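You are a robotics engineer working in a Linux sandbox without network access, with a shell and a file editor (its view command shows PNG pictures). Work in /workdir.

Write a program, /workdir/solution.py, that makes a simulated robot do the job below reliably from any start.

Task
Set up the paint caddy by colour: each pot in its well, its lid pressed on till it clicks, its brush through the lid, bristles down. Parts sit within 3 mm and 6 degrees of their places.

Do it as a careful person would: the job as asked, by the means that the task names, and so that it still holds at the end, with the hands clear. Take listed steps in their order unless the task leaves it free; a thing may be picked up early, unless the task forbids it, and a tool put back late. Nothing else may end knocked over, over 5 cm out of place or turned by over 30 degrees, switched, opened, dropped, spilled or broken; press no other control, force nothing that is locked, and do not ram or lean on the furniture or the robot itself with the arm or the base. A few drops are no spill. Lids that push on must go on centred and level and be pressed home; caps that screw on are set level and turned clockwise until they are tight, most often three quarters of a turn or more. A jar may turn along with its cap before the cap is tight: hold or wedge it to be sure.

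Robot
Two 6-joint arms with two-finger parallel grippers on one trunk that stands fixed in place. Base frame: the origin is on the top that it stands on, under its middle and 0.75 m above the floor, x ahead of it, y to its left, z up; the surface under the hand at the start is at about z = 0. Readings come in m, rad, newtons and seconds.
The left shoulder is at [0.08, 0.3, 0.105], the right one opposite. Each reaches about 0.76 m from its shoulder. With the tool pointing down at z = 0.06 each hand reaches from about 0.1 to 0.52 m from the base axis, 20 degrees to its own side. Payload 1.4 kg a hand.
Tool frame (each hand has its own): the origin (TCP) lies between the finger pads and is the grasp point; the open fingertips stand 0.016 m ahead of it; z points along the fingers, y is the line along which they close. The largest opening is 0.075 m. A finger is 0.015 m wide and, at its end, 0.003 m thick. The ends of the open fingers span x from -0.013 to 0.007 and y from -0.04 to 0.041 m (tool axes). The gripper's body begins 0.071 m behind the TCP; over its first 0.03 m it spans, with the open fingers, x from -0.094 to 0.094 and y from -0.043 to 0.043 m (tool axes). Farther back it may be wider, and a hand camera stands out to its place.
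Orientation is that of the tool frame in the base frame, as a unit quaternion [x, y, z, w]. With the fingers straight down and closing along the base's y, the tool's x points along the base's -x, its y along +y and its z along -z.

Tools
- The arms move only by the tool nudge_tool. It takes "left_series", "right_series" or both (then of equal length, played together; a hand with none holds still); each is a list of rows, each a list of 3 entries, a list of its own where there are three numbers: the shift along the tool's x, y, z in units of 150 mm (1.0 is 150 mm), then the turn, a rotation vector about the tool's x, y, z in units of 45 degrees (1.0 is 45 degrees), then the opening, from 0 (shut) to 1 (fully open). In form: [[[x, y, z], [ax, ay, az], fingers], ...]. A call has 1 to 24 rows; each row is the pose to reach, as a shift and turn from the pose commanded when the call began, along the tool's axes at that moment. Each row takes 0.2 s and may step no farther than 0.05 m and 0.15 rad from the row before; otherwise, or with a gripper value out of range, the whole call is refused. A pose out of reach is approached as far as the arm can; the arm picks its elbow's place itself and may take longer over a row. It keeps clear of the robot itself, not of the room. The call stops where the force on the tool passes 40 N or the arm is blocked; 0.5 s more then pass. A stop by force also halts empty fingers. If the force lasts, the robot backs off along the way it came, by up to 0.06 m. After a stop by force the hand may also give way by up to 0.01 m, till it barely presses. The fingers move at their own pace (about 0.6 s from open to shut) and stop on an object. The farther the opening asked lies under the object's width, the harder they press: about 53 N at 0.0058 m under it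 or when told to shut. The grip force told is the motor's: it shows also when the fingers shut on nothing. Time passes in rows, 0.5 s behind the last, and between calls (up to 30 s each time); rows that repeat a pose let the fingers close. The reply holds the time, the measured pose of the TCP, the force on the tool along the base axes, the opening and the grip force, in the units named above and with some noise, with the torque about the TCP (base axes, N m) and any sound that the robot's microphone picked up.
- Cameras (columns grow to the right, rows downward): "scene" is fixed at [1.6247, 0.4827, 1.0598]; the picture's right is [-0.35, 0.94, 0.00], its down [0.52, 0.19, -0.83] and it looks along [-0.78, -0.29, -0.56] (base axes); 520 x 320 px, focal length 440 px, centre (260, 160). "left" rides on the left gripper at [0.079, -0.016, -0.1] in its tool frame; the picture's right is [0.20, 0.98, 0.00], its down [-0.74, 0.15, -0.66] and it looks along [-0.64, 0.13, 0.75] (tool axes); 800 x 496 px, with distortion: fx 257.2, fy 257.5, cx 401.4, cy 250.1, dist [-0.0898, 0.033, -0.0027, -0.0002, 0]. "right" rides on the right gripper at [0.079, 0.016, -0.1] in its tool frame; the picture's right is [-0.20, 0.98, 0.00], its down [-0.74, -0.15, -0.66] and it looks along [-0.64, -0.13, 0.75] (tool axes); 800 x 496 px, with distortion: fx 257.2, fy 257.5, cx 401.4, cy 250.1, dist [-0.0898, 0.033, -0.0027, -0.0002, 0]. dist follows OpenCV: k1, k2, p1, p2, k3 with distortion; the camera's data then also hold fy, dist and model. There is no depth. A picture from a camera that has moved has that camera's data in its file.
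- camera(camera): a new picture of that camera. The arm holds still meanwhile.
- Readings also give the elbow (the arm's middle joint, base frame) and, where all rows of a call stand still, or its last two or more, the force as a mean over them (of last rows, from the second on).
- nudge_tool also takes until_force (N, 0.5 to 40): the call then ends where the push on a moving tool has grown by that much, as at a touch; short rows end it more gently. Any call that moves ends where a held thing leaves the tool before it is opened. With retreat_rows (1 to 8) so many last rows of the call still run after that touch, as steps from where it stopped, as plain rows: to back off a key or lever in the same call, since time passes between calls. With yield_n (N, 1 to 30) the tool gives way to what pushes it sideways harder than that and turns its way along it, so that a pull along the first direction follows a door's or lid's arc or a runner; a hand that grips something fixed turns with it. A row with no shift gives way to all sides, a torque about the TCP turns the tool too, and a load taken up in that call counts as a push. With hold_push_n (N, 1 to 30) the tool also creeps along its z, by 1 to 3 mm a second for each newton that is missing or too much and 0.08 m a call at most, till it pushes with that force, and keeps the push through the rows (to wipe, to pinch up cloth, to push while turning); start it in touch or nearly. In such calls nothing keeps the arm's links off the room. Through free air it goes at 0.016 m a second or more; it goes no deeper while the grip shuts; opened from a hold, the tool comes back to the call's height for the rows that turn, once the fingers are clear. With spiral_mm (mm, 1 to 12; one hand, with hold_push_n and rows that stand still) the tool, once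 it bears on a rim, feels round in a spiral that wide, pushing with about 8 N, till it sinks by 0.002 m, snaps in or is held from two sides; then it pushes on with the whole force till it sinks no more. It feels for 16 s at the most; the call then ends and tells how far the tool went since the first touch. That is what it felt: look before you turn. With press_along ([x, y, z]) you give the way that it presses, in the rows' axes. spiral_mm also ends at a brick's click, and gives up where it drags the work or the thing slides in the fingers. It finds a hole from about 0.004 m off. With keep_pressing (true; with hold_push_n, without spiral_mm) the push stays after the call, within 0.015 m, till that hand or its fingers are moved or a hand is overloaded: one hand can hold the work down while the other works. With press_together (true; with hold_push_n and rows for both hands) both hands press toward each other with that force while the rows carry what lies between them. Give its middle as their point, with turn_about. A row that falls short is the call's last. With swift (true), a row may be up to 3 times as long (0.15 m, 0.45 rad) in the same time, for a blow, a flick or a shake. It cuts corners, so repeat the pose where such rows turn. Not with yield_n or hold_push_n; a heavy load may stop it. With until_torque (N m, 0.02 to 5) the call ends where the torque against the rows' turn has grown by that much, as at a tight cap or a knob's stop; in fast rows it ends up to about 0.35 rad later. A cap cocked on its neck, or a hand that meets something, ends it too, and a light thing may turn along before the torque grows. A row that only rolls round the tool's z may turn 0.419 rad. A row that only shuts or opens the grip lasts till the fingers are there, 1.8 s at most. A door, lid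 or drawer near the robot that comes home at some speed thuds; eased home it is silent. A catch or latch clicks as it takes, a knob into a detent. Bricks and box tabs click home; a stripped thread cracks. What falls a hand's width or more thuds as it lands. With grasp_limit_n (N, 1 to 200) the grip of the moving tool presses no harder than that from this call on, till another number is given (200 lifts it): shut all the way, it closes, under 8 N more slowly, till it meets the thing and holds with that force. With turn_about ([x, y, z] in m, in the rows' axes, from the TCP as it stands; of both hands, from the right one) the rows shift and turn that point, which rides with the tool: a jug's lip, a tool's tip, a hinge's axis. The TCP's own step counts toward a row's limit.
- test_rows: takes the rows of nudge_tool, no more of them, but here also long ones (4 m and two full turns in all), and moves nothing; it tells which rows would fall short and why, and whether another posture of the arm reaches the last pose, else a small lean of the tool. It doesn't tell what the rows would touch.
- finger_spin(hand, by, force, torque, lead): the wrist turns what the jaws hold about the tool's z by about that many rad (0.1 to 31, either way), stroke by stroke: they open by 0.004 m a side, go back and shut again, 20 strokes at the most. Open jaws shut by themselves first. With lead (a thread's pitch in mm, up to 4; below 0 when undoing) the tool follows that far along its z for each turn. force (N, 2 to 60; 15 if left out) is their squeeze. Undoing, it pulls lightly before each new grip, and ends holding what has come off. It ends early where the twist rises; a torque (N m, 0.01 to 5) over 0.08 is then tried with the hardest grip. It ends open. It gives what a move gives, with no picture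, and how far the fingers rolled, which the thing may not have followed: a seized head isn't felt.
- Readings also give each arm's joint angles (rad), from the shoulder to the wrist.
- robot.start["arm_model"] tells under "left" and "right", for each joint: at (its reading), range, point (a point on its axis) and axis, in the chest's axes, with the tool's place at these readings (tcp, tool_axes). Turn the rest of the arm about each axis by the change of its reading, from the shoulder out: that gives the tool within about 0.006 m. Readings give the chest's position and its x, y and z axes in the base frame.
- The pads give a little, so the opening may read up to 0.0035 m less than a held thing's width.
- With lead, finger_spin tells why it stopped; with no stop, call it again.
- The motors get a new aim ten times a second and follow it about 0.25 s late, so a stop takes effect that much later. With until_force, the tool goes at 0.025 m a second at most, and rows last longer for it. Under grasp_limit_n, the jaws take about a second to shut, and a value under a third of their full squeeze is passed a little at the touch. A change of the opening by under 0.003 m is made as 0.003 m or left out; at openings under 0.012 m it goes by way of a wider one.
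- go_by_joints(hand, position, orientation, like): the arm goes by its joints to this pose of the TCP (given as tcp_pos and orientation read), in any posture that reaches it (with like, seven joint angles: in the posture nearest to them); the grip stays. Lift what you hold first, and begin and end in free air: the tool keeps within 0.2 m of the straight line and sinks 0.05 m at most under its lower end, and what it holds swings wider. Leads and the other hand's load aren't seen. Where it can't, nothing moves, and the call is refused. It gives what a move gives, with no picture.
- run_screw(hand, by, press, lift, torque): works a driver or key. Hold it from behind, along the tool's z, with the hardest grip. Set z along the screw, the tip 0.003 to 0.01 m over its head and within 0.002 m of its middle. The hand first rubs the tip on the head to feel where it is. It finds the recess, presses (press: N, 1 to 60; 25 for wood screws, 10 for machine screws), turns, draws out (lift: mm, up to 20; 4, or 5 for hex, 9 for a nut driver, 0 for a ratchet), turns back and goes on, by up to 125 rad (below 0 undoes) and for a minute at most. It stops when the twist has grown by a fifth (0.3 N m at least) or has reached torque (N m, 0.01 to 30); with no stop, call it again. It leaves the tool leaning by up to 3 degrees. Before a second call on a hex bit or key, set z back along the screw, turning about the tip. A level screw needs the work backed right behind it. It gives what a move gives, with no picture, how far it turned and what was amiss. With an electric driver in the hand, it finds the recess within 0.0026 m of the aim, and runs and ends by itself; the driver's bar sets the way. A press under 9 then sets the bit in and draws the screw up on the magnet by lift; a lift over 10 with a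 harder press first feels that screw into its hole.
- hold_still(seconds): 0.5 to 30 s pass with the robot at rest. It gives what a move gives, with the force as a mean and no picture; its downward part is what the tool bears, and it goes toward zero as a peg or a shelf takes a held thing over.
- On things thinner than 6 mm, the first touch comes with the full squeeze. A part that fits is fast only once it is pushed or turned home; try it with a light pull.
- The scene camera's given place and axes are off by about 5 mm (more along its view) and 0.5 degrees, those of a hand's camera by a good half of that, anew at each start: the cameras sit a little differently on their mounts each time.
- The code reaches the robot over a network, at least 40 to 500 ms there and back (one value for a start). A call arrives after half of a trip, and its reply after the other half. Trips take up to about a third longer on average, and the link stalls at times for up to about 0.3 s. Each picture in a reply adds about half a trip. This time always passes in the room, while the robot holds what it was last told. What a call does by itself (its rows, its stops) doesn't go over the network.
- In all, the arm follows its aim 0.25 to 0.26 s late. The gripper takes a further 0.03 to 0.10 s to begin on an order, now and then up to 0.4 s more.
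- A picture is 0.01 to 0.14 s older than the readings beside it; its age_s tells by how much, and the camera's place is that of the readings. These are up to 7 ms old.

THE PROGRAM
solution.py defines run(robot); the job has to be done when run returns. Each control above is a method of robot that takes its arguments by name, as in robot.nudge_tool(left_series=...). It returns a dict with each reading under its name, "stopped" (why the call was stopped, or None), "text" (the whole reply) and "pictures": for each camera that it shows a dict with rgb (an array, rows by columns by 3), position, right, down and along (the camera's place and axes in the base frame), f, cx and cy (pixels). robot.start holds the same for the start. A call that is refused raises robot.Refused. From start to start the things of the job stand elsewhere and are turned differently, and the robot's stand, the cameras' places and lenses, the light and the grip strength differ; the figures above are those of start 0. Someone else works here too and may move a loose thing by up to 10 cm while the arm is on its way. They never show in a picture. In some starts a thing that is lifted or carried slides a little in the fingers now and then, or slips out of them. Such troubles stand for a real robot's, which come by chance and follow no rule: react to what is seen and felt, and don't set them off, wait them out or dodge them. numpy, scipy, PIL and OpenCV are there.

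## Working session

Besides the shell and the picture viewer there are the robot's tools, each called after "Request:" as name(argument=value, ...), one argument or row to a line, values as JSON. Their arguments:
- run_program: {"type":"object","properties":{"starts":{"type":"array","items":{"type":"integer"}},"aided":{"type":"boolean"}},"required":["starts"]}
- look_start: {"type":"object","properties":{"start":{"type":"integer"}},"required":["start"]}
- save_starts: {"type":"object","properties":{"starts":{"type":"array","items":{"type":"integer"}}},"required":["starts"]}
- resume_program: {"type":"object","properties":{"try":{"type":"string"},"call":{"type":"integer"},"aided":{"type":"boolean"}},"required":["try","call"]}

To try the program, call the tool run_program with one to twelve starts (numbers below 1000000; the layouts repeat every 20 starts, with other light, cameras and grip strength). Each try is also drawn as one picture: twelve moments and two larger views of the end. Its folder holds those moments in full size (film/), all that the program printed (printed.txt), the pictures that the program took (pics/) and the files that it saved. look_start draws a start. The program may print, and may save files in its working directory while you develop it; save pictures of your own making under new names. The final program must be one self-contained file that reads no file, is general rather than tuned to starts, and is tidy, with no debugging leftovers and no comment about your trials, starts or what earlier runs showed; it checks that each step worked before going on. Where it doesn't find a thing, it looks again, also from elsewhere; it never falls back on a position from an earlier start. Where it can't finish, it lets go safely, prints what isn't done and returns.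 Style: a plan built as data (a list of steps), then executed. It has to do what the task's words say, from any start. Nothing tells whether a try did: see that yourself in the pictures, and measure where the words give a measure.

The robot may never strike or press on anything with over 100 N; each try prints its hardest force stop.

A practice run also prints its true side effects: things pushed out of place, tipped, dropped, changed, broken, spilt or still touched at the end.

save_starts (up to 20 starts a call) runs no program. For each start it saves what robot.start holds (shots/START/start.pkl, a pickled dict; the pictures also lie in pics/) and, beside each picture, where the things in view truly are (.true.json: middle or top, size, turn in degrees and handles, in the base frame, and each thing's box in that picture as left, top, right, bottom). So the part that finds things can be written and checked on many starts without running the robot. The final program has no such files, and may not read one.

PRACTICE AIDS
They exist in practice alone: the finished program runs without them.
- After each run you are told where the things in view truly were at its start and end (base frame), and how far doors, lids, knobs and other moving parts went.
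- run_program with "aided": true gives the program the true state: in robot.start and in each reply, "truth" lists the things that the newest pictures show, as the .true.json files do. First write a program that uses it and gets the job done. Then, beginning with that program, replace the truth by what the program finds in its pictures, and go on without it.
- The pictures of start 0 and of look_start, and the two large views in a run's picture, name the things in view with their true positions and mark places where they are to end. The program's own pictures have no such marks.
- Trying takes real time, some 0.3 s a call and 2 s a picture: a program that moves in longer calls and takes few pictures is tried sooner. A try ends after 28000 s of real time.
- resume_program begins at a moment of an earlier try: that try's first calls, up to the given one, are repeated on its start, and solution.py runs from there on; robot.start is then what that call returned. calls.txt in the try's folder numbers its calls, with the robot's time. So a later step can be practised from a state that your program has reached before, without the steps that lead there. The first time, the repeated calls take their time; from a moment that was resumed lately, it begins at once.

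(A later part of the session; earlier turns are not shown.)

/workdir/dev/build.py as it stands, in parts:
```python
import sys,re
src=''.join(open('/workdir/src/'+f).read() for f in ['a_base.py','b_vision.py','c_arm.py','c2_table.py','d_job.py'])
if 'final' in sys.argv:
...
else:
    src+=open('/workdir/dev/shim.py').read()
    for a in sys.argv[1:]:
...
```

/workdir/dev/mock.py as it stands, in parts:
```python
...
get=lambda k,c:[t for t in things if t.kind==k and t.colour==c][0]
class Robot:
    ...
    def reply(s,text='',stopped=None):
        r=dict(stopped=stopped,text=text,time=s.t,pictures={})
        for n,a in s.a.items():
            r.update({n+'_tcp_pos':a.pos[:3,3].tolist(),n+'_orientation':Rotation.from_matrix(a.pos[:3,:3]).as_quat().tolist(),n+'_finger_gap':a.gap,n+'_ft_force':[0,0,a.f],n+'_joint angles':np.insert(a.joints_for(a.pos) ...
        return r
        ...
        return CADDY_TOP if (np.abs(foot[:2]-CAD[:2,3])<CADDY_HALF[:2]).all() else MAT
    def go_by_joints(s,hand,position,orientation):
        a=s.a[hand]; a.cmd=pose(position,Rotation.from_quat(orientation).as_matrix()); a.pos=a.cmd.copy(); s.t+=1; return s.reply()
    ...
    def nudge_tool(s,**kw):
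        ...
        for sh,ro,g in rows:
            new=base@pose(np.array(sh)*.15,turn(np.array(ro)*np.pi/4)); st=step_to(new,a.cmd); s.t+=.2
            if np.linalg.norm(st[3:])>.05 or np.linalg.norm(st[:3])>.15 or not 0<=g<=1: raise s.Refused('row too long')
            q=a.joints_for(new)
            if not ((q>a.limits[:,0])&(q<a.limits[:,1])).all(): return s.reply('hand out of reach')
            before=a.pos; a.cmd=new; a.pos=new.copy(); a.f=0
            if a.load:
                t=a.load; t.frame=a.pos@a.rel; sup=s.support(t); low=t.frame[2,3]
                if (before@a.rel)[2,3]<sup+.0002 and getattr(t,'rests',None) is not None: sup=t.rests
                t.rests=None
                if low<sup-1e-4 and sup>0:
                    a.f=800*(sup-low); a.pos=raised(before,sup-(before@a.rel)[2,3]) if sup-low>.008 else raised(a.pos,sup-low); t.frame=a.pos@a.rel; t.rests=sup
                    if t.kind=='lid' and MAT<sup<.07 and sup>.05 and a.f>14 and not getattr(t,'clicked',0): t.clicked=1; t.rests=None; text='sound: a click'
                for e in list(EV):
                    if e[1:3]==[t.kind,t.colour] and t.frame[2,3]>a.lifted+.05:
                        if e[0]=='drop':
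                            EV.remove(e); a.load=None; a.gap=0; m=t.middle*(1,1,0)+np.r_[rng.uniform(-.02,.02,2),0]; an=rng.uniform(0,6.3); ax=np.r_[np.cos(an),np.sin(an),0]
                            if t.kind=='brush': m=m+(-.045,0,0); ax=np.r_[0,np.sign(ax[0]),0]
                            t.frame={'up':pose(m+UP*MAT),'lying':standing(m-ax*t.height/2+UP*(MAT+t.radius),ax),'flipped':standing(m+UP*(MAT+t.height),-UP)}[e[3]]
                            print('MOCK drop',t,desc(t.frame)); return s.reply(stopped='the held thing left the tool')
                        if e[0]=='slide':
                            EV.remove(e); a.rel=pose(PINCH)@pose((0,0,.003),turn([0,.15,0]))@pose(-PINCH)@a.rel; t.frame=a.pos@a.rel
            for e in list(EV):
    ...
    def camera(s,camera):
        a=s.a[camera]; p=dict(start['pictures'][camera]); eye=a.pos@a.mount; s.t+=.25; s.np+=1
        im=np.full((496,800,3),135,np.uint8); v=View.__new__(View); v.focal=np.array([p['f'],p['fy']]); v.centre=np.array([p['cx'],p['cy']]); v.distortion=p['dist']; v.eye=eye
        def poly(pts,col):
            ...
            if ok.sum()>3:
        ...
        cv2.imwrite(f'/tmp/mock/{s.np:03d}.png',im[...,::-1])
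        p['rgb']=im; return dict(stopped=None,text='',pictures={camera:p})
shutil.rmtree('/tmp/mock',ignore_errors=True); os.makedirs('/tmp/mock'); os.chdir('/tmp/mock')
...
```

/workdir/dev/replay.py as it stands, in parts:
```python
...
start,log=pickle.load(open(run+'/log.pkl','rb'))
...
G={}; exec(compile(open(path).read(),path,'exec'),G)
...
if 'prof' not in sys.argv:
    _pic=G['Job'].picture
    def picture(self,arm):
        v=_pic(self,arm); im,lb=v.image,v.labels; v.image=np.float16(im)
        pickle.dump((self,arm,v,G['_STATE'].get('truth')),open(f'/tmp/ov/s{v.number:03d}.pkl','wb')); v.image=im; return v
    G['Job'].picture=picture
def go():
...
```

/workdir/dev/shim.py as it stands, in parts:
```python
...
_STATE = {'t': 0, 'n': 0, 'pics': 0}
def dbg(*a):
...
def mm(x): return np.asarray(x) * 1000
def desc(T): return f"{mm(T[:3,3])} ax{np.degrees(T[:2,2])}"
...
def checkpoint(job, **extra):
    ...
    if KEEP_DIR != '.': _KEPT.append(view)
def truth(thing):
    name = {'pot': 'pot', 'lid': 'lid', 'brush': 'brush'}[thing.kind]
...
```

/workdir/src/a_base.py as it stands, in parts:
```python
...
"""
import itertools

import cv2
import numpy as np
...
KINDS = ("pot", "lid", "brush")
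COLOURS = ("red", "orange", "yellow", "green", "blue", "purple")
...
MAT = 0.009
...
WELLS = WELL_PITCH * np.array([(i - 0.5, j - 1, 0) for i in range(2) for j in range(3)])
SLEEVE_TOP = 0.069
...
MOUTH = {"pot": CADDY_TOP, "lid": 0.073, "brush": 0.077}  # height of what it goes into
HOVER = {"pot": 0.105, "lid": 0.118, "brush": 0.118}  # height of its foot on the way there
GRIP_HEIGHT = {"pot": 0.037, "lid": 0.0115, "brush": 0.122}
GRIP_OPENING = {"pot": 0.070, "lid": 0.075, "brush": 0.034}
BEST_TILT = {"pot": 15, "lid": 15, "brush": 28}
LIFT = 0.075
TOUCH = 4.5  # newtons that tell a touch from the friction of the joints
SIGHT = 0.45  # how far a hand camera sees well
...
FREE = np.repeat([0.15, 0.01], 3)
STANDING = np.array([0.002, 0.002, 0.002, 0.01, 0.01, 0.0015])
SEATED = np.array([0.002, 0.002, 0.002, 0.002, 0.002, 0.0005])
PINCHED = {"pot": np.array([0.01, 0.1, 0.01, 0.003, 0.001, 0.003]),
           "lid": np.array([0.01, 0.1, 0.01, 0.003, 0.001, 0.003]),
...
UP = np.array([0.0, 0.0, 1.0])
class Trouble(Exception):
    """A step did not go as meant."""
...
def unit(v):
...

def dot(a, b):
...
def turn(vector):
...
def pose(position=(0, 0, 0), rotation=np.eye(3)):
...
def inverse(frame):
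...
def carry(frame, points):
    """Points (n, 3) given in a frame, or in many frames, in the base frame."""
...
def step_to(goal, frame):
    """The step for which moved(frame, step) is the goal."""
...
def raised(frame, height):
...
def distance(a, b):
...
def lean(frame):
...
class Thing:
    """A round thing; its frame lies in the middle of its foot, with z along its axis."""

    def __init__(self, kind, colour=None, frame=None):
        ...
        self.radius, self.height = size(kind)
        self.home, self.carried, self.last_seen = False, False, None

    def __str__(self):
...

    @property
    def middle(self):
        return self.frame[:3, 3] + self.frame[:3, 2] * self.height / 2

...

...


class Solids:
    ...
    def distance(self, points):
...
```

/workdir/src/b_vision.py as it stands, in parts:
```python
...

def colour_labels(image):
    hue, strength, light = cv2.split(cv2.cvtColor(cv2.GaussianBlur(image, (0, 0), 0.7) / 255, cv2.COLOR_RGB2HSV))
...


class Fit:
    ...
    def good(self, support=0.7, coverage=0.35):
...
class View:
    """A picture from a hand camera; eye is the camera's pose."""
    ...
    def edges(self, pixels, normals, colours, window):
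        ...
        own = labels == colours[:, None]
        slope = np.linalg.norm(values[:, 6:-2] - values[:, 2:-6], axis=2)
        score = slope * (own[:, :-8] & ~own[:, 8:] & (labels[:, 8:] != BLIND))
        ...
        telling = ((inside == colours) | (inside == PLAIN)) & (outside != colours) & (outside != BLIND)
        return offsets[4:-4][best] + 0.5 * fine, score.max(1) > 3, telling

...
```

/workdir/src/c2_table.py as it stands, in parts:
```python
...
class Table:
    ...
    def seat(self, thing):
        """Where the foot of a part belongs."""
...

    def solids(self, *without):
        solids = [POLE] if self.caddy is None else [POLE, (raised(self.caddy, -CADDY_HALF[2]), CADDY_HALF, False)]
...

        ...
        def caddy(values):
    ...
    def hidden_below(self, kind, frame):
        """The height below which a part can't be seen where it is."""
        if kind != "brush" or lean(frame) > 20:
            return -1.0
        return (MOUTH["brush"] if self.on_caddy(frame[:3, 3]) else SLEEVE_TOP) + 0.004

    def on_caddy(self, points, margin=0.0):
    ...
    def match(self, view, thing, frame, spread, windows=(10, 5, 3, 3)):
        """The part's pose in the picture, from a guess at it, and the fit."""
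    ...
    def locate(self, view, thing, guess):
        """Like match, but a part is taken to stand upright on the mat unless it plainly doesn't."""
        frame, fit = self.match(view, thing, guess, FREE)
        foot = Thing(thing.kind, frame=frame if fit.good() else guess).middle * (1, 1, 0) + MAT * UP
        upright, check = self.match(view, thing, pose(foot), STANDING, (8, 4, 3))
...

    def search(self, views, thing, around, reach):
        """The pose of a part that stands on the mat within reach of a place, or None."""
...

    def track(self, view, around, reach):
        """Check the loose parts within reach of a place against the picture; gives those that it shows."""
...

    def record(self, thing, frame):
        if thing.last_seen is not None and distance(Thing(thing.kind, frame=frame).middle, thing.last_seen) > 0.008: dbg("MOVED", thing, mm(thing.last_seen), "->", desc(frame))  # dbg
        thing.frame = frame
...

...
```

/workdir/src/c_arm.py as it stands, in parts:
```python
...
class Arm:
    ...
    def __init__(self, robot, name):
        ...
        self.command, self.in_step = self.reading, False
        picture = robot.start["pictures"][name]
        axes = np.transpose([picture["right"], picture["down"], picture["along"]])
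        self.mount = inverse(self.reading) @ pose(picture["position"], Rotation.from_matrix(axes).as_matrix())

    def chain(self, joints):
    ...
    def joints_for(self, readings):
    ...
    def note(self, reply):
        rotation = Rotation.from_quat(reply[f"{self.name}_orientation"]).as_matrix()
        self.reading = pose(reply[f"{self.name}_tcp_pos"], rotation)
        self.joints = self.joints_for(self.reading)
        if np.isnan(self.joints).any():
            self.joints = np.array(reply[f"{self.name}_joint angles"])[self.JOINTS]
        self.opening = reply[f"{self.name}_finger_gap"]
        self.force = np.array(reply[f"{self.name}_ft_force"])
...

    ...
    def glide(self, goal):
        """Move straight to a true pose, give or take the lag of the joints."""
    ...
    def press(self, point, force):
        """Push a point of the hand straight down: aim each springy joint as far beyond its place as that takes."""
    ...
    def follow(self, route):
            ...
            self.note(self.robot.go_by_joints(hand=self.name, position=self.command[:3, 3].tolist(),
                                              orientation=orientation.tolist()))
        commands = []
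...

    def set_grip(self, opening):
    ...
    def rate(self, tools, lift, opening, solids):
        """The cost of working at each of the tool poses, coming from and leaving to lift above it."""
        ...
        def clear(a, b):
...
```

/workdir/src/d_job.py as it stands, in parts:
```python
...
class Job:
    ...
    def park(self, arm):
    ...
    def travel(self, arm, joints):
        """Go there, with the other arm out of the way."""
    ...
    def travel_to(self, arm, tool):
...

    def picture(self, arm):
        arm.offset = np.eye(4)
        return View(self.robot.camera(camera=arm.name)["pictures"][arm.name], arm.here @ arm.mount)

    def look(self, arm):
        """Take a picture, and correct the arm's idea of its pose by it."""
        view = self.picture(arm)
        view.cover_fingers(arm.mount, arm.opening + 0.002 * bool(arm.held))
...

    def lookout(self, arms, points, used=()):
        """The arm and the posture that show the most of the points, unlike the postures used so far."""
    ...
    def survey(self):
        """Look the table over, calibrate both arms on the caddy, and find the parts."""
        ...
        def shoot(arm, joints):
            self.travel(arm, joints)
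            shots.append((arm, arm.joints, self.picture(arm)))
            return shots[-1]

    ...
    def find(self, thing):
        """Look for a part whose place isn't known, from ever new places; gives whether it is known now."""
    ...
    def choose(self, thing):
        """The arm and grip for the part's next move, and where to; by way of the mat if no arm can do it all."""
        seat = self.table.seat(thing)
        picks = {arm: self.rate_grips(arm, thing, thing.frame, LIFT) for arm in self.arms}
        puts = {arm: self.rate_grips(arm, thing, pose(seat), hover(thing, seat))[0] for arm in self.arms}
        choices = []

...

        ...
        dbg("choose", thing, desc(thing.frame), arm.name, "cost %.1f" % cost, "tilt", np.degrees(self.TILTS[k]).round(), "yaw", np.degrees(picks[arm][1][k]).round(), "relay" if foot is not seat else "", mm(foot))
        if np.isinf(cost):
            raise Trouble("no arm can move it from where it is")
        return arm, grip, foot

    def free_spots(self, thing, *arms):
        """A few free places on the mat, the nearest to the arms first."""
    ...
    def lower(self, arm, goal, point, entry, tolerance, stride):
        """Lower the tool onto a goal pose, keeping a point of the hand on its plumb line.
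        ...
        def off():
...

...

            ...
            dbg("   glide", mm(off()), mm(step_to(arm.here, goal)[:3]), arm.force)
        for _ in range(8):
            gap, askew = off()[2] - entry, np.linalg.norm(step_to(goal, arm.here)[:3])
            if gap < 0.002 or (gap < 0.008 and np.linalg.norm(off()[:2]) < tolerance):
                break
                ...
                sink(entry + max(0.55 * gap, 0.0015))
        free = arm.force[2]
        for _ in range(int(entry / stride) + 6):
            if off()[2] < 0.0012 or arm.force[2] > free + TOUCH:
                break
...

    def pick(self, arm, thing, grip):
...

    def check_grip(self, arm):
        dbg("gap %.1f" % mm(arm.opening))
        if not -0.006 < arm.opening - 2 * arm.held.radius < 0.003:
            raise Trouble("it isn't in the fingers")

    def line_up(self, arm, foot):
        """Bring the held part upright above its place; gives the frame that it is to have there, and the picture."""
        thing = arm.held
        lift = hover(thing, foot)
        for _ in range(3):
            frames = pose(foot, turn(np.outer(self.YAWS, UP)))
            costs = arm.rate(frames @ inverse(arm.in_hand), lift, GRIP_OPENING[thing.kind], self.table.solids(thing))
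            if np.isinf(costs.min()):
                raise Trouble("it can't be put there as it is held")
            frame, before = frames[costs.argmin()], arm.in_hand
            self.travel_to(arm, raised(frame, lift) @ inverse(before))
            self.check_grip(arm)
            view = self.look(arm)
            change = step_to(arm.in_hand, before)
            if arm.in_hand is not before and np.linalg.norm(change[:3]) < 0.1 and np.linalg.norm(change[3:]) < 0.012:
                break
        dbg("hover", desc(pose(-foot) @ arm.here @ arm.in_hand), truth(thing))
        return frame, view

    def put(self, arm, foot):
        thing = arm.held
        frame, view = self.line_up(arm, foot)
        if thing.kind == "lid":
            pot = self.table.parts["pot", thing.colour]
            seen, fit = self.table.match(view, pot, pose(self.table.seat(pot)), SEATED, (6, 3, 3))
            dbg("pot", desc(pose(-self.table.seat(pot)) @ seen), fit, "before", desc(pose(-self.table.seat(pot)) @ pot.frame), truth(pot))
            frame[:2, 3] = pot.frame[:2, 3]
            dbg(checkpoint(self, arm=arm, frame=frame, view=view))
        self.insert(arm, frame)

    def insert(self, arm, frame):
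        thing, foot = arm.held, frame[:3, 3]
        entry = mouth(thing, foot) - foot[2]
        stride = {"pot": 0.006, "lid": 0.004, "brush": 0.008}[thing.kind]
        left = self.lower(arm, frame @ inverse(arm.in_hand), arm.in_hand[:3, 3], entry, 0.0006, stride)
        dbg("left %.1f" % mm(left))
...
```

```bash
cd /workdir; cp -r src /tmp/src_old; python3 - <<'E'
import re
def sub(f,a,b,n=1):
    s=open(f).read(); assert s.count(a)>=1,(f,a); open(f,'w').write(s.replace(a,b,n))
A,B,C,T,J=['src/'+f for f in ['a_base.py','b_vision.py','c_arm.py','c2_table.py','d_job.py']]
sub(A,'''LIFT = 0.075
''','''STRIDE = {"pot": 0.006, "lid": 0.004, "brush": 0.008}  # of the steps by which it is lowered into its place
JAMMED = {"pot": 0.009, "lid": 0.0065, "brush": 0.012}  # stopped so far above its place, it rests on an edge
ASIDE = np.array([(0, 0, 0), (0, 0, 0), (18, 0, 0), (-9, 16, 0), (-9, -16, 0), (-22, 0, 0), (11, 19, 0),
                  (11, -19, 0)]) / 10000  # where to try then
PRESS = (15, 20, 25, 29, 32, 35)  # newtons on a lid, till it clicks
LIFT = 0.075
''')
sub(A,'''SEATED = np.array([0.002, 0.002, 0.002, 0.002, 0.002, 0.0005])
''','''SEATED = {"pot": np.array([0.002, 0.002, 0.002, 0.001, 0.001, 0.0005]),
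          "lid": np.array([0.002, 0.002, 0.002, 0.001, 0.001, 0.0005]),
          "brush": np.array([0.06, 0.06, 0.002, 0.002, 0.002, 0.0005])}
''')
sub(A,'''        self.home, self.carried, self.last_seen = False, False, None
''','''        self.carried, self.clicked, self.last_seen = False, False, None
''')
sub(B,'''        slope = np.linalg.norm(values[:, 6:-2]''','''        hue = unit((values * own[..., None]).sum(1, keepdims=True))
        values = values - 0.7 * hue * dot(values, hue)[..., None]  # shading counts less than a change of colour
        slope = np.linalg.norm(values[:, 6:-2]''')
sub(B,'score.max(1) > 3','score.max(1) > 2')
# arm
sub(C,'''        picture = robot.start["pictures"][name]
        axes = np.transpose([picture["right"], picture["down"], picture["along"]])
        self.mount = inverse(self.reading) @ pose(picture["position"], Rotation.from_matrix(axes).as_matrix())
''','''        self.mount = self.given_mount = inverse(self.reading) @ camera_pose(robot.start["pictures"][name])
''')
sub(C,'''        self.reading = pose(reply[f"{self.name}_tcp_pos"], rotation)
        self.joints = self.joints_for(self.reading)
        if np.isnan(self.joints).any():
            self.joints = np.array(reply[f"{self.name}_joint angles"])[self.JOINTS]
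        self.opening''','''        self.posture = np.array(reply[f"{self.name}_joint angles"])
        self.read(pose(reply[f"{self.name}_tcp_pos"], rotation))
        self.opening''')
sub(C,'''    @property
    def here(self):''','''    def read(self, reading):
        self.reading, self.joints = reading, self.joints_for(reading)
        if np.isnan(self.joints).any():
            self.joints = self.posture[self.JOINTS]

    def picture(self):
        picture = self.robot.camera(camera=self.name)["pictures"][self.name]
        self.read(camera_pose(picture) @ inverse(self.given_mount))
        self.offset = np.eye(4)
        return View(picture, self.here @ self.mount)

    def holding(self):
        dbg("gap %.1f" % mm(self.opening))
        return -0.006 < self.opening - 2 * self.held.radius < 0.003

    @property
    def here(self):''')
sub(C,'''                                              orientation=orientation.tolist()))''','''                                              orientation=orientation.tolist(), like=self.posture.tolist()))''')
sub(B,'''def colour_labels(image):''','''def camera_pose(picture):
    axes = np.transpose([picture["right"], picture["down"], picture["along"]])
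    return pose(picture["position"], Rotation.from_matrix(axes).as_matrix())


def colour_labels(image):''')
# table
sub(T,'''    def solids(self, *without):''','''    def home(self, thing):
        if thing.frame is None or thing.carried or (thing.kind == "lid" and not thing.clicked):
            return False
        return distance(thing.frame[:3, 3], self.seat(thing)) < 0.005 and lean(thing.frame) < 3.5

    def beneath(self, thing):
        """The parts that have to be home before this one."""
        return [self.parts[kind, thing.colour] for kind in KINDS[:KINDS.index(thing.kind)]]

    def solids(self, *without):''')
sub(T,'''        if kind != "brush" or lean(frame) > 20:
            return -1.0
        return (MOUTH["brush"] if self.on_caddy(frame[:3, 3]) else SLEEVE_TOP) + 0.004
''','''        if kind == "lid" or lean(frame) > 20:
            return -1.0
        if self.on_caddy(frame[:3, 3]):
            return MOUTH[kind] + 0.004
        return SLEEVE_TOP + 0.004 if kind == "brush" else -1.0
''')
sub(T,'''        frame, fit = self.match(view, thing, guess, FREE)
''','''        if distance(guess[:3, 3], self.seat(thing)) < 0.01:
            return self.match(view, thing, pose(self.seat(thing)), SEATED[thing.kind], (6, 4, 3, 3))
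        frame, fit = self.match(view, thing, guess, FREE)
''')
s=open(T).read(); i=s.index('    def track('); j=s.index('    def record(')
s=s[:i]+'''    def recheck(self, view, thing, guess):
        """Whether the picture shows the part about where it is guessed to be; one that is plainly gone is forgotten."""
        frame, fit = self.locate(view, thing, guess)
        if self.on_caddy(guess[:3, 3]): dbg("check", thing, desc(pose(-self.seat(thing)) @ frame), fit)  # dbg
        if fit.good(0.65, 0.45):
            self.record(thing, frame)
            return True
        if fit.coverage > 0.5 and fit.support < 0.4:
            if thing.frame is not None: dbg("GONE", thing, fit)  # dbg
            thing.frame = None
        return False

    def track(self, view, around, reach):
        """Check the loose parts within reach of a place against the picture; gives those that it shows."""
        loose, seen = [t for t in self.parts.values() if not (self.home(t) or t.carried)], []
        for thing in loose:
            guess = pose(self.seat(thing)) if thing.frame is None else thing.frame
            if distance(guess[:2, 3], around[:2]) < reach and self.recheck(view, thing, guess):
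                seen.append(thing)
        for thing in loose:
            if thing not in seen and (thing.frame is None or thing.kind != "brush"):
                frame = self.search([view], thing, around, reach)
                if frame is not None:
                    self.record(thing, frame)
                    seen.append(thing)
        return seen

'''+s[j:]
open(T,'w').write(s)
# job
s=open(J).read()
s=s.replace('''    def picture(self, arm):
        arm.offset = np.eye(4)
        return View(self.robot.camera(camera=arm.name)["pictures"][arm.name], arm.here @ arm.mount)

''','').replace('view = self.picture(arm)','view = arm.picture()').replace('''            shots.append((arm, arm.joints, self.picture(arm)))
''','''            view = arm.picture()
            shots.append((arm, arm.joints, view))
''')
s=s.replace('''        for _ in range(8):
            gap, askew''','''        free = arm.force[2]
        for _ in range(8):
            gap, askew''').replace('''            if gap < 0.002 or (gap''','''            if arm.force[2] > free + 2 * TOUCH:
                return off()[2]
            if gap < 0.002 or (gap''')
i=s.index('    def check_grip(')
s=s[:i]+'''    def check_grip(self, arm):
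        if not arm.holding():
            raise Trouble("it isn't in the fingers")

    def line_up(self, arm, foot):
        """Bring the held part upright above a place, and measure it there; gives the frame that it is to have."""
        thing = arm.held
        lift = hover(thing, foot)
        for _ in range(3):
            frames = pose(foot, turn(np.outer(self.YAWS, UP)))
            costs = arm.rate(frames @ inverse(arm.in_hand), lift, GRIP_OPENING[thing.kind], self.table.solids(thing))
            if np.isinf(costs.min()):
                raise Trouble("it can't be put there as it is held")
            frame, before = frames[costs.argmin()], arm.in_hand
            self.travel_to(arm, raised(frame, lift) @ inverse(before))
            self.check_grip(arm)
            self.look(arm)
            change = step_to(arm.in_hand, before)
            if arm.in_hand is not before and np.linalg.norm(change[:3]) < 0.1 and np.linalg.norm(change[3:]) < 0.012:
                break
        dbg("hover", thing, desc(pose(-foot) @ arm.here @ arm.in_hand), truth(thing, self.table))
        return frame

    def insert(self, arm, foot):
        """Lower the held part into a place, trying again beside it where it meets an edge."""
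        thing = arm.held
        for aside in ASIDE:
            tool = self.line_up(arm, foot + aside) @ inverse(arm.in_hand)
            left = self.lower(arm, tool, arm.in_hand[:3, 3], mouth(thing, foot) - foot[2], 0.0006, STRIDE[thing.kind])
            dbg("left %.1f" % mm(left), thing, "BLOCKED" * int(left >= JAMMED[thing.kind]))
            self.check_grip(arm)
            if left < JAMMED[thing.kind]:
                return
            arm.glide(raised(arm.here, hover(thing, foot) - left))
        raise Trouble("it doesn't go in")

    def press_on(self, arm, clicks):
        """Press the held lid ever harder, till the arm has heard more than so many clicks."""
        top = carry(arm.in_hand, UP[None] * arm.held.height)[0]
        for force in PRESS:
            if arm.clicks > clicks:
                break
            arm.press(top, force)
            dbg("press", force, desc(pose(-self.table.seat(arm.held)) @ arm.here @ arm.in_hand), arm.force, arm.clicks)
        arm.press(top, 2)
        arm.held.clicked = arm.clicks > clicks

    def let_go(self, arm):
        thing, arm.held = arm.held, None
        self.table.record(thing, arm.here @ arm.in_hand)
        thing.carried = False
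        arm.set_grip(GRIP_OPENING[thing.kind])
        arm.glide(raised(arm.here, thing.height - GRIP_HEIGHT[thing.kind] + 0.04))

    def put(self, arm, foot):
        """Put the held part into a place, and see that it is there."""
        thing, clicks = arm.held, arm.clicks
        self.insert(arm, foot)
        if thing.kind == "lid" and foot[2] > MAT:
            self.press_on(arm, clicks)
        self.let_go(arm)
        seen = thing in self.table.track(self.look(arm), thing.middle, 0.05)
        dbg("placed", thing, seen, "home", self.table.home(thing), truth(thing, self.table))
        if not seen:
            thing.frame = None

    def set_down(self, arm):
        """Put a part that can't go home on the mat, or else let it go where it meets something."""
        thing = arm.held
        sleeve = self.table.sleeves.get(thing.colour) if thing.kind == "brush" else None
        for foot in [sleeve.frame[:3, 3]] if sleeve else self.free_spots(thing, arm)[:4]:
            with suppress(Trouble, self.robot.Refused):
                if arm.held and arm.holding():
                    self.put(arm, foot)
        if arm.held and arm.holding():
            drop = (arm.here @ arm.in_hand)[2, 3] - MAT
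            with suppress(Trouble, self.robot.Refused):
                self.lower(arm, raised(arm.here, -drop), arm.in_hand[:3, 3], drop, 0.002, 0.008)
            self.let_go(arm)

    def recover(self, arm):
        """After trouble, get the hand empty, open and clear."""
        with suppress(Trouble, self.robot.Refused):
            if arm.held and arm.holding():
                self.set_down(arm)
        with suppress(Trouble, self.robot.Refused):
            if arm.held:
                thing, arm.held = arm.held, None
                self.table.record(thing, arm.here @ arm.in_hand)
                thing.frame, thing.carried = None, False
                arm.set_grip(GRIP_OPENING[thing.kind])
            arm.glide(raised(arm.here, np.clip(0.2 - arm.here[2, 3], 0.01, 0.05)))

    # The steps.

    def set_up(self, thing):
        """Bring a part home."""
        for _ in range(5):
            if self.table.home(thing) or not all(map(self.table.home, self.table.beneath(thing))):
                return
            try:
                if not self.find(thing):
                    return
                if not self.table.home(thing):
                    move = self.choose(thing)
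                    if move is None:
                        return
                    arm, grip, foot = move
                    self.pick(arm, thing, grip)
                    self.put(arm, foot)
                    dbg(checkpoint(self))
            except (Trouble, self.robot.Refused) as trouble:
                print(f"{thing}: {trouble}")
                dbg("TROUBLE", checkpoint(self))
                self.recover(self.working)

    def inspect(self):
        """Look the caddy over, and forget the place of whatever is no longer in it."""
        arm, joints = self.lookout([self.working], carry(self.table.caddy, WELLS))
        self.travel(arm, joints)
        view = self.look(arm)
        for colour in COLOURS:
            stack = [t for t in (self.table.parts[kind, colour] for kind in KINDS) if self.table.home(t)]
            for thing in stack[1:] or stack:
                fit = self.table.locate(view, thing, thing.frame)[1]
                dbg("inspect", thing, fit)
                if fit.coverage > 0.5 and fit.support < 0.4:
                    thing.frame = None

    def plan(self):
        """All pots, then the lids, then the brushes; of each kind the far row first."""
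        def order(thing):
            x, y, _ = self.table.seat(thing) - self.table.caddy[:3, 3]
            return KINDS.index(thing.kind), x < 0, y

        parts = sorted(self.table.parts.values(), key=order)
        if ONLY: parts = [p for p in parts if p.colour in ONLY]  # dbg
        return [(self.set_up, thing) for thing in parts] + [(self.inspect,)]

    def undone(self):
        if ONLY: return [str(t) for t in self.table.parts.values() if t.colour in ONLY and not self.table.home(t)]  # dbg
        return [str(thing) for thing in self.table.parts.values() if not self.table.home(thing)]


def mouth(thing, foot):
    """The height from which on a part may meet something on its way down to a place."""
    if foot[2] > MAT:
        return MOUTH[thing.kind]
    return SLEEVE_TOP if thing.kind == "brush" else MAT + 0.008


def hover(thing, foot):
    """How far above its place a part is brought before it is lowered."""
    return HOVER[thing.kind] - foot[2]


ONLY = None  # dbg


def run(robot):
    job = Job(robot)
    try:
        job.survey()
        plan = job.plan()
        for _ in range(3):
            if job.undone():
                for action, *arguments in plan:
                    action(*arguments)
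    except (Trouble, robot.Refused) as trouble:
        print(f"Stopped: {trouble}.")
    with suppress(Trouble, robot.Refused):
        job.park(job.working)
    print(f"Not done: {', '.join(job.undone())}." if job.undone() else "The caddy is set up.")
'''
s=s.replace('''        if np.isinf(cost):
            raise Trouble("no arm can move it from where it is")
        return arm, grip, foot''','''        return (arm, grip, foot) if np.isfinite(cost) else None''')
s=s.replace('''        seat = self.table.seat(thing)
        picks''','''        seat = self.table.seat(thing)
        if thing.kind != "pot":
            seat[:2] = self.table.beneath(thing)[-1].frame[:2, 3]
        picks''')
open(J,'w').write(s)
sub(A,'import itertools\n','import itertools\nfrom contextlib import suppress\n')
s=open('dev/shim.py').read(); i=s.index('def truth(')
s=s[:i]+'''def truth(thing, table=None):
    c = [t for t in _STATE.get('truth') or [] if thing.kind in t['name']]
    if not c or thing.frame is None: return ''
    t = min(c, key=lambda t: distance(np.array(t['centre']), thing.middle))
    return f"TRUE mid {mm(t['centre'])} tilt {t['tilt']} mine-true {mm(thing.middle - t['centre'])}"
'''
open('dev/shim.py','w').write(s)
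sub('dev/mock.py',"text='sound: a click'","text='heard: snap'")
sub('dev/mock.py',"r=dict(stopped=stopped,text=text,time=s.t,pictures={})","r=dict(stopped=stopped,text=text,time=s.t,pictures={},heard='snap' if 'snap' in text else None)")
sub('dev/mock.py',"def go_by_joints(s,hand,position,orientation)","def go_by_joints(s,hand,position,orientation,like)")
sub('dev/mock.py',"p['rgb']=im;","p['rgb']=im; p.update(position=eye[:3,3],right=eye[:3,0],down=eye[:3,1],along=eye[:3,2]);")
s=open('dev/replay.py').read()
s=s.replace("""    _pic=G['Job'].picture
    def picture(self,arm):
        v=_pic(self,arm); im""","""    _pic=G['Arm'].picture; _ji=G['Job'].__init__; J=[]
    def ji(self,r): J.append(self); _ji(self,r)
    G['Job'].__init__=ji
    def picture(arm):
        self=J[0]; v=_pic(arm); im""").replace("G['Job'].picture=picture","G['Arm'].picture=picture")
open('dev/replay.py','w').write(s)
E
python3 dev/build.py; time python3 dev/mock.py 7 > /tmp/m7.txt; grep -v "sink\|gap\|sight\|search\| go \|glide\|turn" /tmp/m7.txt | cut -c1-170 | tail -70
```

```text
[873 p189 1503s] check yellow lid [-0.8  1.3 -1. ] ax[ 0. -0.] <40 s0.83 c0.69>
[873 p189 1503s] check green lid [-1.4 -0.5 -0.2] ax[-0.  0.] <20 s0.67 c0.43>
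[873 p189 1503s] check blue lid [ 1.1  1.4 -0.4] ax[-0. -0.] <13 s0.57 c0.33>
[873 p189 1503s] choose yellow lid [345.2  14.3  59.7] ax[ 0. -0.] left cost 11.1 tilt 20.0 yaw -60.0  [346.4  12.9  60.7]
[875 p190 1506s] check orange lid [-2.3 -1.2  0. ] ax[-0.  0.] <7 s0.41 c0.24>
[875 p190 1506s] check yellow lid [ 0.5  4.1 -1.1] ax[ 0. -0.] <16 s0.47 c0.49>
[875 p190 1506s] check blue lid [-2.2  0.7 -1.5] ax[ 0. -0.] <28 s0.72 c0.56>
yellow lid: it isn't where it was
CHECKPOINT 875
[875 p190 1506s] TROUBLE None
[876 p190 1508s] find yellow lid
[879 p191 1518s] check orange lid [ 2.1 -1.1  0.6] ax[-0. -0.] <8 s0.35 c0.33>
[879 p191 1518s] check yellow lid [-2.4 -1.6 -1.1] ax[0. 0.] <24 s0.55 c0.63>
[879 p191 1518s] check blue lid [-3.4  0.3 -1.3] ax[0. 0.] <32 s0.60 c0.76>
[879 p191 1518s] find yellow lid
[881 p192 1520s] check orange lid [-0.4 -1.4  0. ] ax[-0. -0.] <3 s0.25 c0.17>
[881 p192 1520s] check yellow lid [-2.3 -2.3 -0.8] ax[0. 0.] <17 s0.65 c0.37>
[881 p192 1520s] check blue lid [-1.4  0.7 -1. ] ax[ 0. -0.] <35 s0.61 c0.81>
[881 p192 1520s] find yellow lid
[883 p193 1524s] check orange lid [-2.   2.9  0.4] ax[ 0. -0.] <18 s0.75 c0.34>
[883 p193 1524s] check yellow lid [-0.6 -3.7 -1.1] ax[0. 0.] <21 s0.53 c0.57>
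[883 p193 1524s] check green lid [1.6 0.3 0.3] ax[-0.  0.] <19 s0.90 c0.30>
[883 p193 1524s] check blue lid [-3.  -2.5 -0.9] ax[0. 0.] <19 s0.49 c0.56>
[883 p193 1524s] find yellow lid
[888 p194 1537s] check orange lid [-1.1 -0.5 -0. ] ax[0. 0.] <15 s0.62 c0.34>
[888 p194 1537s] check yellow lid [-0.8  1.3 -1. ] ax[ 0. -0.] <40 s0.83 c0.69>
[888 p194 1537s] check green lid [-1.4 -0.5 -0.2] ax[-0.  0.] <20 s0.67 c0.43>
[888 p194 1537s] check blue lid [ 1.1  1.4 -0.4] ax[-0. -0.] <13 s0.57 c0.33>
[888 p194 1537s] choose yellow lid [345.2  14.3  59.7] ax[ 0. -0.] left cost 11.1 tilt 20.0 yaw -60.0  [346.4  12.9  60.7]
[890 p195 1540s] check orange lid [-2.3 -1.2  0. ] ax[-0.  0.] <7 s0.41 c0.24>
[890 p195 1540s] check yellow lid [-0.7  4.2 -1.3] ax[ 0. -0.] <17 s0.50 c0.49>
[890 p195 1540s] check blue lid [-2.1  0.7 -1.5] ax[ 0. -0.] <28 s0.72 c0.56>
yellow lid: it isn't where it was
CHECKPOINT 890
[890 p195 1540s] TROUBLE None
[891 p195 1542s] find yellow lid
[894 p196 1552s] check orange lid [ 2.  -1.   0.6] ax[-0. -0.] <8 s0.35 c0.33>
[894 p196 1552s] check yellow lid [-2.4 -1.6 -1.1] ax[0. 0.] <23 s0.52 c0.63>
[894 p196 1552s] check blue lid [-3.4  0.3 -1.3] ax[0. 0.] <32 s0.60 c0.76>
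[894 p196 1552s] find yellow lid
[896 p197 1554s] check orange lid [-0.4 -1.4  0. ] ax[-0. -0.] <3 s0.25 c0.17>
[896 p197 1554s] check yellow lid [-2.3 -2.3 -0.8] ax[0. 0.] <17 s0.65 c0.37>
[896 p197 1554s] check blue lid [-1.4  0.8 -1. ] ax[ 0. -0.] <34 s0.60 c0.81>
[896 p197 1554s] find yellow lid
[898 p198 1558s] check orange lid [-2.   2.9  0.4] ax[ 0. -0.] <18 s0.75 c0.34>
[898 p198 1558s] check yellow lid [-0.6 -3.7 -1.1] ax[0. 0.] <21 s0.53 c0.57>
[898 p198 1558s] check green lid [1.6 0.3 0.3] ax[-0.  0.] <19 s0.90 c0.30>
[898 p198 1558s] check blue lid [-3.  -2.5 -0.9] ax[0. 0.] <19 s0.49 c0.56>
[898 p198 1558s] find yellow lid
[903 p199 1571s] check orange lid [-1.  -0.5 -0. ] ax[0. 0.] <15 s0.62 c0.34>
[903 p199 1571s] check yellow lid [-0.8  1.3 -1. ] ax[ 0. -0.] <40 s0.83 c0.69>
[903 p199 1571s] check green lid [-1.4 -0.5 -0.2] ax[-0.  0.] <20 s0.67 c0.43>
[903 p199 1571s] check blue lid [ 1.1  1.4 -0.4] ax[-0. -0.] <13 s0.57 c0.33>
[903 p199 1571s] choose yellow lid [345.2  14.3  59.7] ax[ 0. -0.] left cost 11.1 tilt 20.0 yaw -60.0  [346.4  12.9  60.7]
[905 p200 1575s] check orange lid [-2.3 -1.2  0. ] ax[-0.  0.] <7 s0.41 c0.24>
[905 p200 1575s] check yellow lid [ 1.   4.1 -0.9] ax[ 0. -0.] <19 s0.49 c0.56>
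[905 p200 1575s] check blue lid [-2.1  0.7 -1.5] ax[ 0. -0.] <28 s0.72 c0.56>
yellow lid: it isn't where it was
CHECKPOINT 905
[905 p200 1575s] TROUBLE None
[908 p201 1580s] inspect red pot <43 s1.00 c0.84>
[908 p201 1580s] inspect orange pot <7 s0.88 c0.16>
[908 p201 1580s] inspect yellow pot <39 s0.97 c0.78>
[908 p201 1580s] inspect green pot <10 s0.91 c0.22>
[908 p201 1580s] inspect blue pot <33 s0.97 c0.69>
[908 p201 1580s] inspect purple lid <40 s1.00 c0.57>
[908 p201 1580s] inspect purple brush <69 s1.00 c0.91>
Not done: red lid, orange lid, yellow lid, green lid, blue lid, red brush, orange brush, yellow brush, green brush, blue brush.
real 164 cpu 171
MOCK END t=1585 pics=201 bad: 10 ['green lid [-5.4 -2.2 12.3] ax[0. 0.]', 'yellow lid [ -56.1  -64.7 -146.6] ax[13.3 15.3]', 'red lid [-76.7 -39.1 -94.7] ax[20.7 10.4]', 
real	2m45.082s
user	2m41.266s
sys	0m11.438s
```

```bash
cd /workdir; grep -v "sink\|gap\|sight\|search\| go \|glide\|turn\|CHECK" /tmp/m7.txt | cut -c1-170 | grep -n "lid" | head -50
```

```text
6:[28 p10 62s] find red lid
7:[31 p11 70s] find red lid
8:[33 p12 74s] find red lid
9:[35 p13 77s] check red lid [-0.  -0.1 -0. ] ax[0. 0.] <0 s0.00 c0.29>
10:[35 p13 77s] find red lid
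11:[39 p14 88s] check red lid [-0.   0.1 -0. ] ax[-0. -0.] <1 s0.03 c0.44>
72:[200 p38 316s] choose green lid [ 372.6 -279.9    9.4] ax[-0. -0.] right cost 7.9 tilt 15.0 yaw 0.0  [ 434.2 -163.1   60.7]
73:[202 p39 320s] pick green lid [ 372.7 -280.     9.5] ax[-0.  0.] change [-0.   0.   0.   0.1 -0.1  0.1] hand off [ 0.1 -0.   0.3 -0.1  0.  41.8]
74:[211 p40 331s] load green lid <41 s1.00 c0.59> swell 0.00 slip [-0.4  2.9  0.1  0.1  0.1 -0.1]
75:[211 p40 331s] hover green lid [-0.2  0.  57.3] ax[0.2 0. ] 
76:[221 p40 340s] left 2.4 green lid 
79:[223 p40 344s] MOVED green lid [ 372.7 -280.    17.6] -> [ 431.8 -164.    73.4] ax[0.9 0.3]
80:MOCK release green lid [ 432.2 -163.9   73. ] ax[0.8 0.3] above 0.0
81:[226 p41 347s] check green lid [-2.2 -1.  12.9] ax[0.2 0. ] <45 s0.98 c0.66>
82:[226 p41 347s] placed green lid True home False 
83:[226 p41 347s] choose green lid [ 431.8 -164.    73.6] ax[0.2 0. ] right cost 8.9 tilt 20.0 yaw 0.0  [ 434.2 -163.1   60.7]
84:[228 p42 349s] check green lid [-2.3 -1.1 12.9] ax[-0.2 -0. ] <47 s1.00 c0.67>
85:[228 p42 349s] pick green lid [ 431.6 -164.1   73.6] ax[-0.2 -0. ] change [ 1.  -7.8  0.1 -0.3 -0.1 -0.1] hand off [-0.6  7.8 -0.   0.3  0.1 41.8]
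86:[237 p43 358s] load green lid <44 s1.00 c0.63> swell -0.01 slip [-0.7  2.4  0.2 -0.1  0.   0.3]
87:[237 p43 358s] hover green lid [ 0.2  0.1 57. ] ax[0.1 0. ] 
88:[245 p43 366s] left 0.3 green lid 
95:[252 p43 378s] MOVED green lid [ 431.6 -164.1   81.7] -> [ 428.2 -165.3   61. ] ax[2.  0.7]
96:MOCK release green lid [ 428.6 -165.2   60.7] ax[2.  0.8] above -12.3
97:[255 p44 380s] check green lid [-0.2  0.8  0.1] ax[ 0. -0.] <6 s0.86 c0.10>
98:[255 p44 380s] placed green lid False home False 
99:[255 p44 380s] find green lid
100:[257 p45 383s] check green lid [-0.4  1.3  0.3] ax[-0. -0.] <11 s0.61 c0.26>
101:[257 p45 383s] find green lid
102:[259 p46 387s] check green lid [ 0.1 -1.6  0.2] ax[-0. -0.] <10 s0.67 c0.21>
103:[259 p46 387s] find green lid
104:[263 p47 397s] check green lid [-1.  -1.4  0.1] ax[-0.  0.] <10 s0.67 c0.21>
105:[263 p47 397s] find green lid
106:[267 p48 408s] check green lid [ 0.5 -0.   0.2] ax[-0.  0.] <11 s0.55 c0.29>
107:[267 p48 408s] find green lid
108:[271 p49 420s] check green lid [-0.9 -1.1  0.1] ax[0. 0.] <4 s0.27 c0.21>
109:[271 p49 420s] find green lid
110:[275 p50 433s] check green lid [-0.5 -0.3 -0.3] ax[-0.  0.] <4 s0.20 c0.29>
111:[275 p50 433s] choose blue lid [ 460.3 -279.9    9.3] ax[-0.  0.] right cost 8.3 tilt 20.0 yaw 30.0  [434.2 -74.9  60.7]
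113:[278 p51 440s] check green lid [-1.9  1.3  0. ] ax[ 0. -0.] <8 s0.57 c0.20>
114:[278 p51 440s] pick blue lid [ 460.7 -280.1    9.3] ax[-0. -0.] change [ 0.1  0.   0.   0.4 -0.2  0. ] hand off [ 0.1 -0.3  0.1 -0.4  0.2 41.8]
115:[287 p52 451s] load blue lid <44 s1.00 c0.63> swell -0.00 slip [-0.8 -1.9  0.3 -0.   0.   0.1]
116:[287 p52 451s] hover blue lid [ 0.1  0.1 57.2] ax[-0.1 -0.1] 
117:[297 p52 461s] left 2.2 blue lid 
120:[299 p52 466s] MOVED blue lid [ 460.7 -280.1   17.5] -> [431.7 -76.4  73.2] ax[1.  0.6]
121:MOCK release blue lid [431.9 -76.3  73. ] ax[1.1 0.7] above 0.0
122:[302 p53 468s] check blue lid [-2.5 -1.5 12.8] ax[-0.3 -0. ] <46 s0.98 c0.67>
123:[302 p53 468s] placed blue lid True home False 
124:[302 p53 468s] choose blue lid [431.5 -76.5  73.5] ax[-0.3 -0. ] right cost 9.3 tilt 20.0 yaw 0.0  [434.2 -74.9  60.7]
125:[304 p54 470s] check green lid [ 0.1 -0.5  0.1] ax[-0. -0.] <1 s0.10 c0.14>
126:[304 p54 470s] check blue lid [-2.6 -1.5 12.8] ax[-0.2 -0.3] <47 s1.00 c0.67>
```

```bash
cd /workdir; python3 - <<'E'
s=open('dev/mock.py').read()
i=s.index("                if (before@a.rel)[2,3]<sup+.0002"); j=s.index("                for e in list(EV):\n                    if e[1:3]")
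s=s[:i]+'''                was=getattr(t,'rests',None); t.rests=None
                if was is not None and low<was+1e-4:
                    a.pos=before; t.frame=a.pos@a.rel; t.rests=was; a.f=800*(was-low)
                elif low<sup-1e-4 and sup>0:
                    a.f=800*(sup-low); a.pos=raised(before,sup-(before@a.rel)[2,3]) if sup-low>.008 else raised(a.pos,sup-low); t.frame=a.pos@a.rel; t.rests=sup
                if t.kind=='lid' and t.rests and .05<t.rests<.07 and a.f>14 and not getattr(t,'clicked',0):
                    t.clicked=1; t.rests-=.002; a.pos=raised(a.pos,-.002); t.frame=a.pos@a.rel; text='heard: snap'
'''+s[j:]
open('dev/mock.py','w').write(s)
E
time python3 dev/mock.py 7 > /tmp/m7.txt; grep -v "sink\|gap\|sight\|search\| go \|glide\|turn\|CHECK\|MOVED\|load\|press" /tmp/m7.txt | cut -c1-150 | tail -60
```

```text
[402 p66 583s] check green brush [ 0.2 -0.2  0. ] ax[-0.2  0.2] <4 s1.00 c0.05>
[402 p66 583s] find green brush
[404 p67 587s] check green brush [-0.4 -0.2  0. ] ax[ 0.3 -0. ] <68 s1.00 c0.89>
[404 p67 587s] choose blue brush [ 249.8 -100.6    9.3] ax[ 0. -0.] right cost 5.2 tilt 35.0 yaw 45.0  [434.3 -74.7  21. ]
[406 p68 591s] pick blue brush [ 249.2 -100.7    9.6] ax[ 0. -0.] change [ 0.  -0.2 -0.  -0.6 -0.1  0.3] hand off [ 0.6 -0.   0.1  0.6 -0.  64.7]
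[417 p69 603s] hover blue brush [ 1.1  0.5 96.6] ax[-0.4 -0.2] 
[428 p69 613s] left 0.2 blue brush 
MOCK release blue brush [434.2 -74.8  21. ] ax[0.4 0.1] above -0.0
[431 p70 616s] placed blue brush False home True 
[431 p70 616s] find blue brush
[434 p71 626s] check blue brush [-0.1  0.2  0. ] ax[0.1 0. ] <69 s1.00 c0.90>
[434 p71 626s] choose purple brush [249.4 -50.9   9.6] ax[ 0. -0.] left cost 6.5 tilt 35.0 yaw -82.0  [434.2  13.   21. ]
[436 p72 631s] pick purple brush [249.8 -49.1   9.6] ax[ 0. -0.] change [ 0.  -0.  -0.   0.4  1.7  0. ] hand off [-0.2 -0.2  0.  -0.4 -1.7 65. ]
[447 p73 644s] hover purple brush [ 1.  -0.5 96.5] ax[-0.4  0.1] 
[458 p73 654s] left -0.0 purple brush 
MOCK release purple brush [434.1  13.2  21. ] ax[ 0.3 -0.2] above -0.0
[461 p74 657s] placed purple brush False home True 
[461 p74 657s] find purple brush
[464 p75 668s] check purple brush [-0.2  0.2  0. ] ax[ 0.1 -0. ] <68 s1.00 c0.89>
[464 p75 668s] choose red brush [ 249.4 -200.     9.5] ax[-0. -0.] right cost 4.7 tilt 30.0 yaw 30.0  [ 346.2 -163.1   21. ]
[466 p76 671s] pick red brush [ 240.6 -203.7   15.1] ax[3.8 1.5] change [-26.8  66.7  -0.5  -0.   -0.3   5.5] hand off [ 27.  -66.7   0.4   0.    0.3 
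[477 p77 682s] hover red brush [ 9.8  2.7 91.3] ax[-3.4 -0.9] 
[488 p77 693s] left 0.0 red brush 
MOCK release red brush [ 346.6 -163.    21.3] ax[-0.6 -0.1] above 0.3
[491 p78 695s] placed red brush False home True 
[491 p78 695s] find red brush
[493 p79 698s] check red brush [-0.1  0.3  0. ] ax[ 0.1 -0.5] <6 s1.00 c0.08>
[493 p79 698s] find red brush
[497 p80 709s] check red brush [-0.2  0.5  0. ] ax[ 0.3 -0.2] <69 s1.00 c0.90>
[497 p80 709s] choose orange brush [249.8   0.5   9.5] ax[ 0. -0.] right cost 6.3 tilt 30.0 yaw 60.0  [346.2 -74.9  21. ]
[501 p81 722s] pick orange brush [249.6  -0.6   9.5] ax[ 0. -0.] change [-0.   0.  -0.  -0.2 -1.1 -0. ] hand off [ 0.5 -0.  -0.   0.3  1.  65. ]
[512 p82 733s] hover orange brush [ 0.7  0.5 96.6] ax[-0.3 -0.2] 
[523 p82 744s] left 0.2 orange brush 
MOCK release orange brush [346.1 -75.   21. ] ax[0.3 0.2] above -0.0
[526 p83 746s] placed orange brush False home True 
[526 p83 746s] find orange brush
[529 p84 756s] check orange brush [0.1 0.1 0. ] ax[-0.  0.] <69 s1.00 c0.90>
[529 p84 756s] choose yellow brush [249.7  50.3   9.4] ax[-0. -0.] left cost 5.0 tilt 35.0 yaw -53.0  [346.5  13.   21. ]
[531 p85 758s] pick yellow brush [249.4  50.6   9.6] ax[0. 0.] change [-0.4  0.4  0.  -0.2  0.4  0.2] hand off [ 0.2 -0.1 -0.1  0.3 -0.3 64.9]
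[542 p86 769s] hover yellow brush [ 0.8 -0.7 96.5] ax[-0.4  0.2] 
[553 p86 779s] left -0.0 yellow brush 
MOCK release yellow brush [346.2  13.1  21. ] ax[ 0.4 -0.2] above -0.0
[556 p87 782s] placed yellow brush False home True 
[556 p87 782s] find yellow brush
[559 p88 792s] check yellow brush [-0.1 -0.3  0. ] ax[0.1 0.2] <69 s1.00 c0.90>
[561 p89 794s] inspect red lid <36 s1.00 c0.51>
[561 p89 794s] inspect red brush <66 s1.00 c0.87>
[561 p89 794s] inspect orange lid <37 s0.97 c0.54>
[561 p89 794s] inspect orange brush <53 s1.00 c0.69>
[561 p89 794s] inspect yellow lid <41 s1.00 c0.59>
[561 p89 794s] inspect yellow brush <71 s1.00 c0.92>
[561 p89 794s] inspect green lid <29 s1.00 c0.41>
[561 p89 794s] inspect green brush <60 s1.00 c0.78>
[561 p89 794s] inspect blue lid <41 s1.00 c0.59>
[561 p89 794s] inspect blue brush <70 s1.00 c0.92>
[561 p89 794s] inspect purple lid <20 s1.00 c0.29>
[561 p89 794s] inspect purple brush <17 s1.00 c0.22>
The caddy is set up.
real 60 cpu 61
MOCK END t=798 pics=89 bad: 0 []
real	1m1.157s
user	0m55.252s
sys	0m6.811s
```

```bash
cd /workdir; grep "p70 \|p78 " /tmp/m7.txt | cut -c1-170; python3 -c "
import cv2,numpy as np
cv2.imwrite('v.png',np.hstack([cv2.imread(f'/tmp/mock/{n:03d}.png')[:380,100:700] for n in (70,76)]))"
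```

```text
[431 p70 616s] sight right <39 s1.00 c0.10> off [-0.3  0.9  0.7  0.  -0.1  0.1]
[431 p70 616s] placed blue brush False home True 
[431 p70 616s] find blue brush
[431 p70 616s] go right 2 [[429.0, -78.0, 220.0], [305.0, -414.0, 210.0]]
[432 p70 621s] go left 2 [[305.0, 414.0, 210.0], [300.0, -7.0, 209.0]]
[491 p78 695s] sight right <198 s1.00 c0.52> off [-0.6  0.4 -0.2  0.  -0.  -0. ]
[491 p78 695s] placed red brush False home True 
[491 p78 695s] find red brush
[491 p78 695s] go right 2 [[340.0, -166.0, 226.0], [214.0, -188.0, 209.0]]
```

View /workdir/v.png

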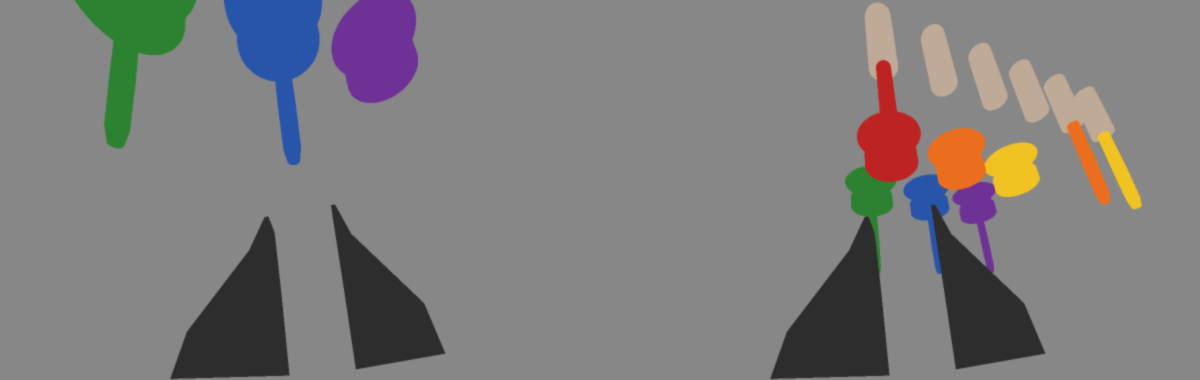

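```bash
cd /workdir; cat > dev/ed.py <<'E'
def sub(f,a,b,n=1):
    s=open(f).read(); assert s.count(a)>=1,(f,a); open(f,'w').write(s.replace(a,b,n))
def cut(f,a,b,new):
    s=open(f).read(); i=s.index(a); j=s.index(b,i) if b else len(s); open(f,'w').write(s[:i]+new+s[j:])
A,B,C,T,J=['/workdir/src/'+f for f in ['a_base.py','b_vision.py','c_arm.py','c2_table.py','d_job.py']]
E
python3 - <<'E'
exec(open('/workdir/dev/ed.py').read())
sub(J,"seen = thing in self.table.track(self.look(arm), thing.middle, 0.05)","seen = self.table.recheck(self.look(arm), thing, thing.frame)")
sub(T,"""        frame, fit = self.match(view, thing, guess, FREE)
""","""        if thing.kind == "brush" and lean(guess) < 20:
            return self.match(view, thing, pose((*guess[:2, 3], MAT)), STANDING, (10, 5, 3, 3))
        frame, fit = self.match(view, thing, guess, FREE)
""")
sub(T,"""        if thing.last_seen is not None and distance(Thing(thing.kind, frame=frame).middle, thing.last_seen) > 0.008: dbg""","""        if thing.last_seen is not None and not thing.carried and distance(Thing(thing.kind, frame=frame).middle, thing.last_seen) > 0.008: dbg""")
E
python3 dev/build.py; (for n in 1 18; do python3 dev/mock.py $n > /tmp/m$n.txt; grep -i "MOCK END\|MOCK HIT\|TROUBLE\|relay\|Not done\|Stopped\|Error" /tmp/m$n.txt | cut -c1-200; done)
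```

```text
Still running in the background as job /tmp/bash_jobs.1000/350681da9b9e (pid 2966).
```

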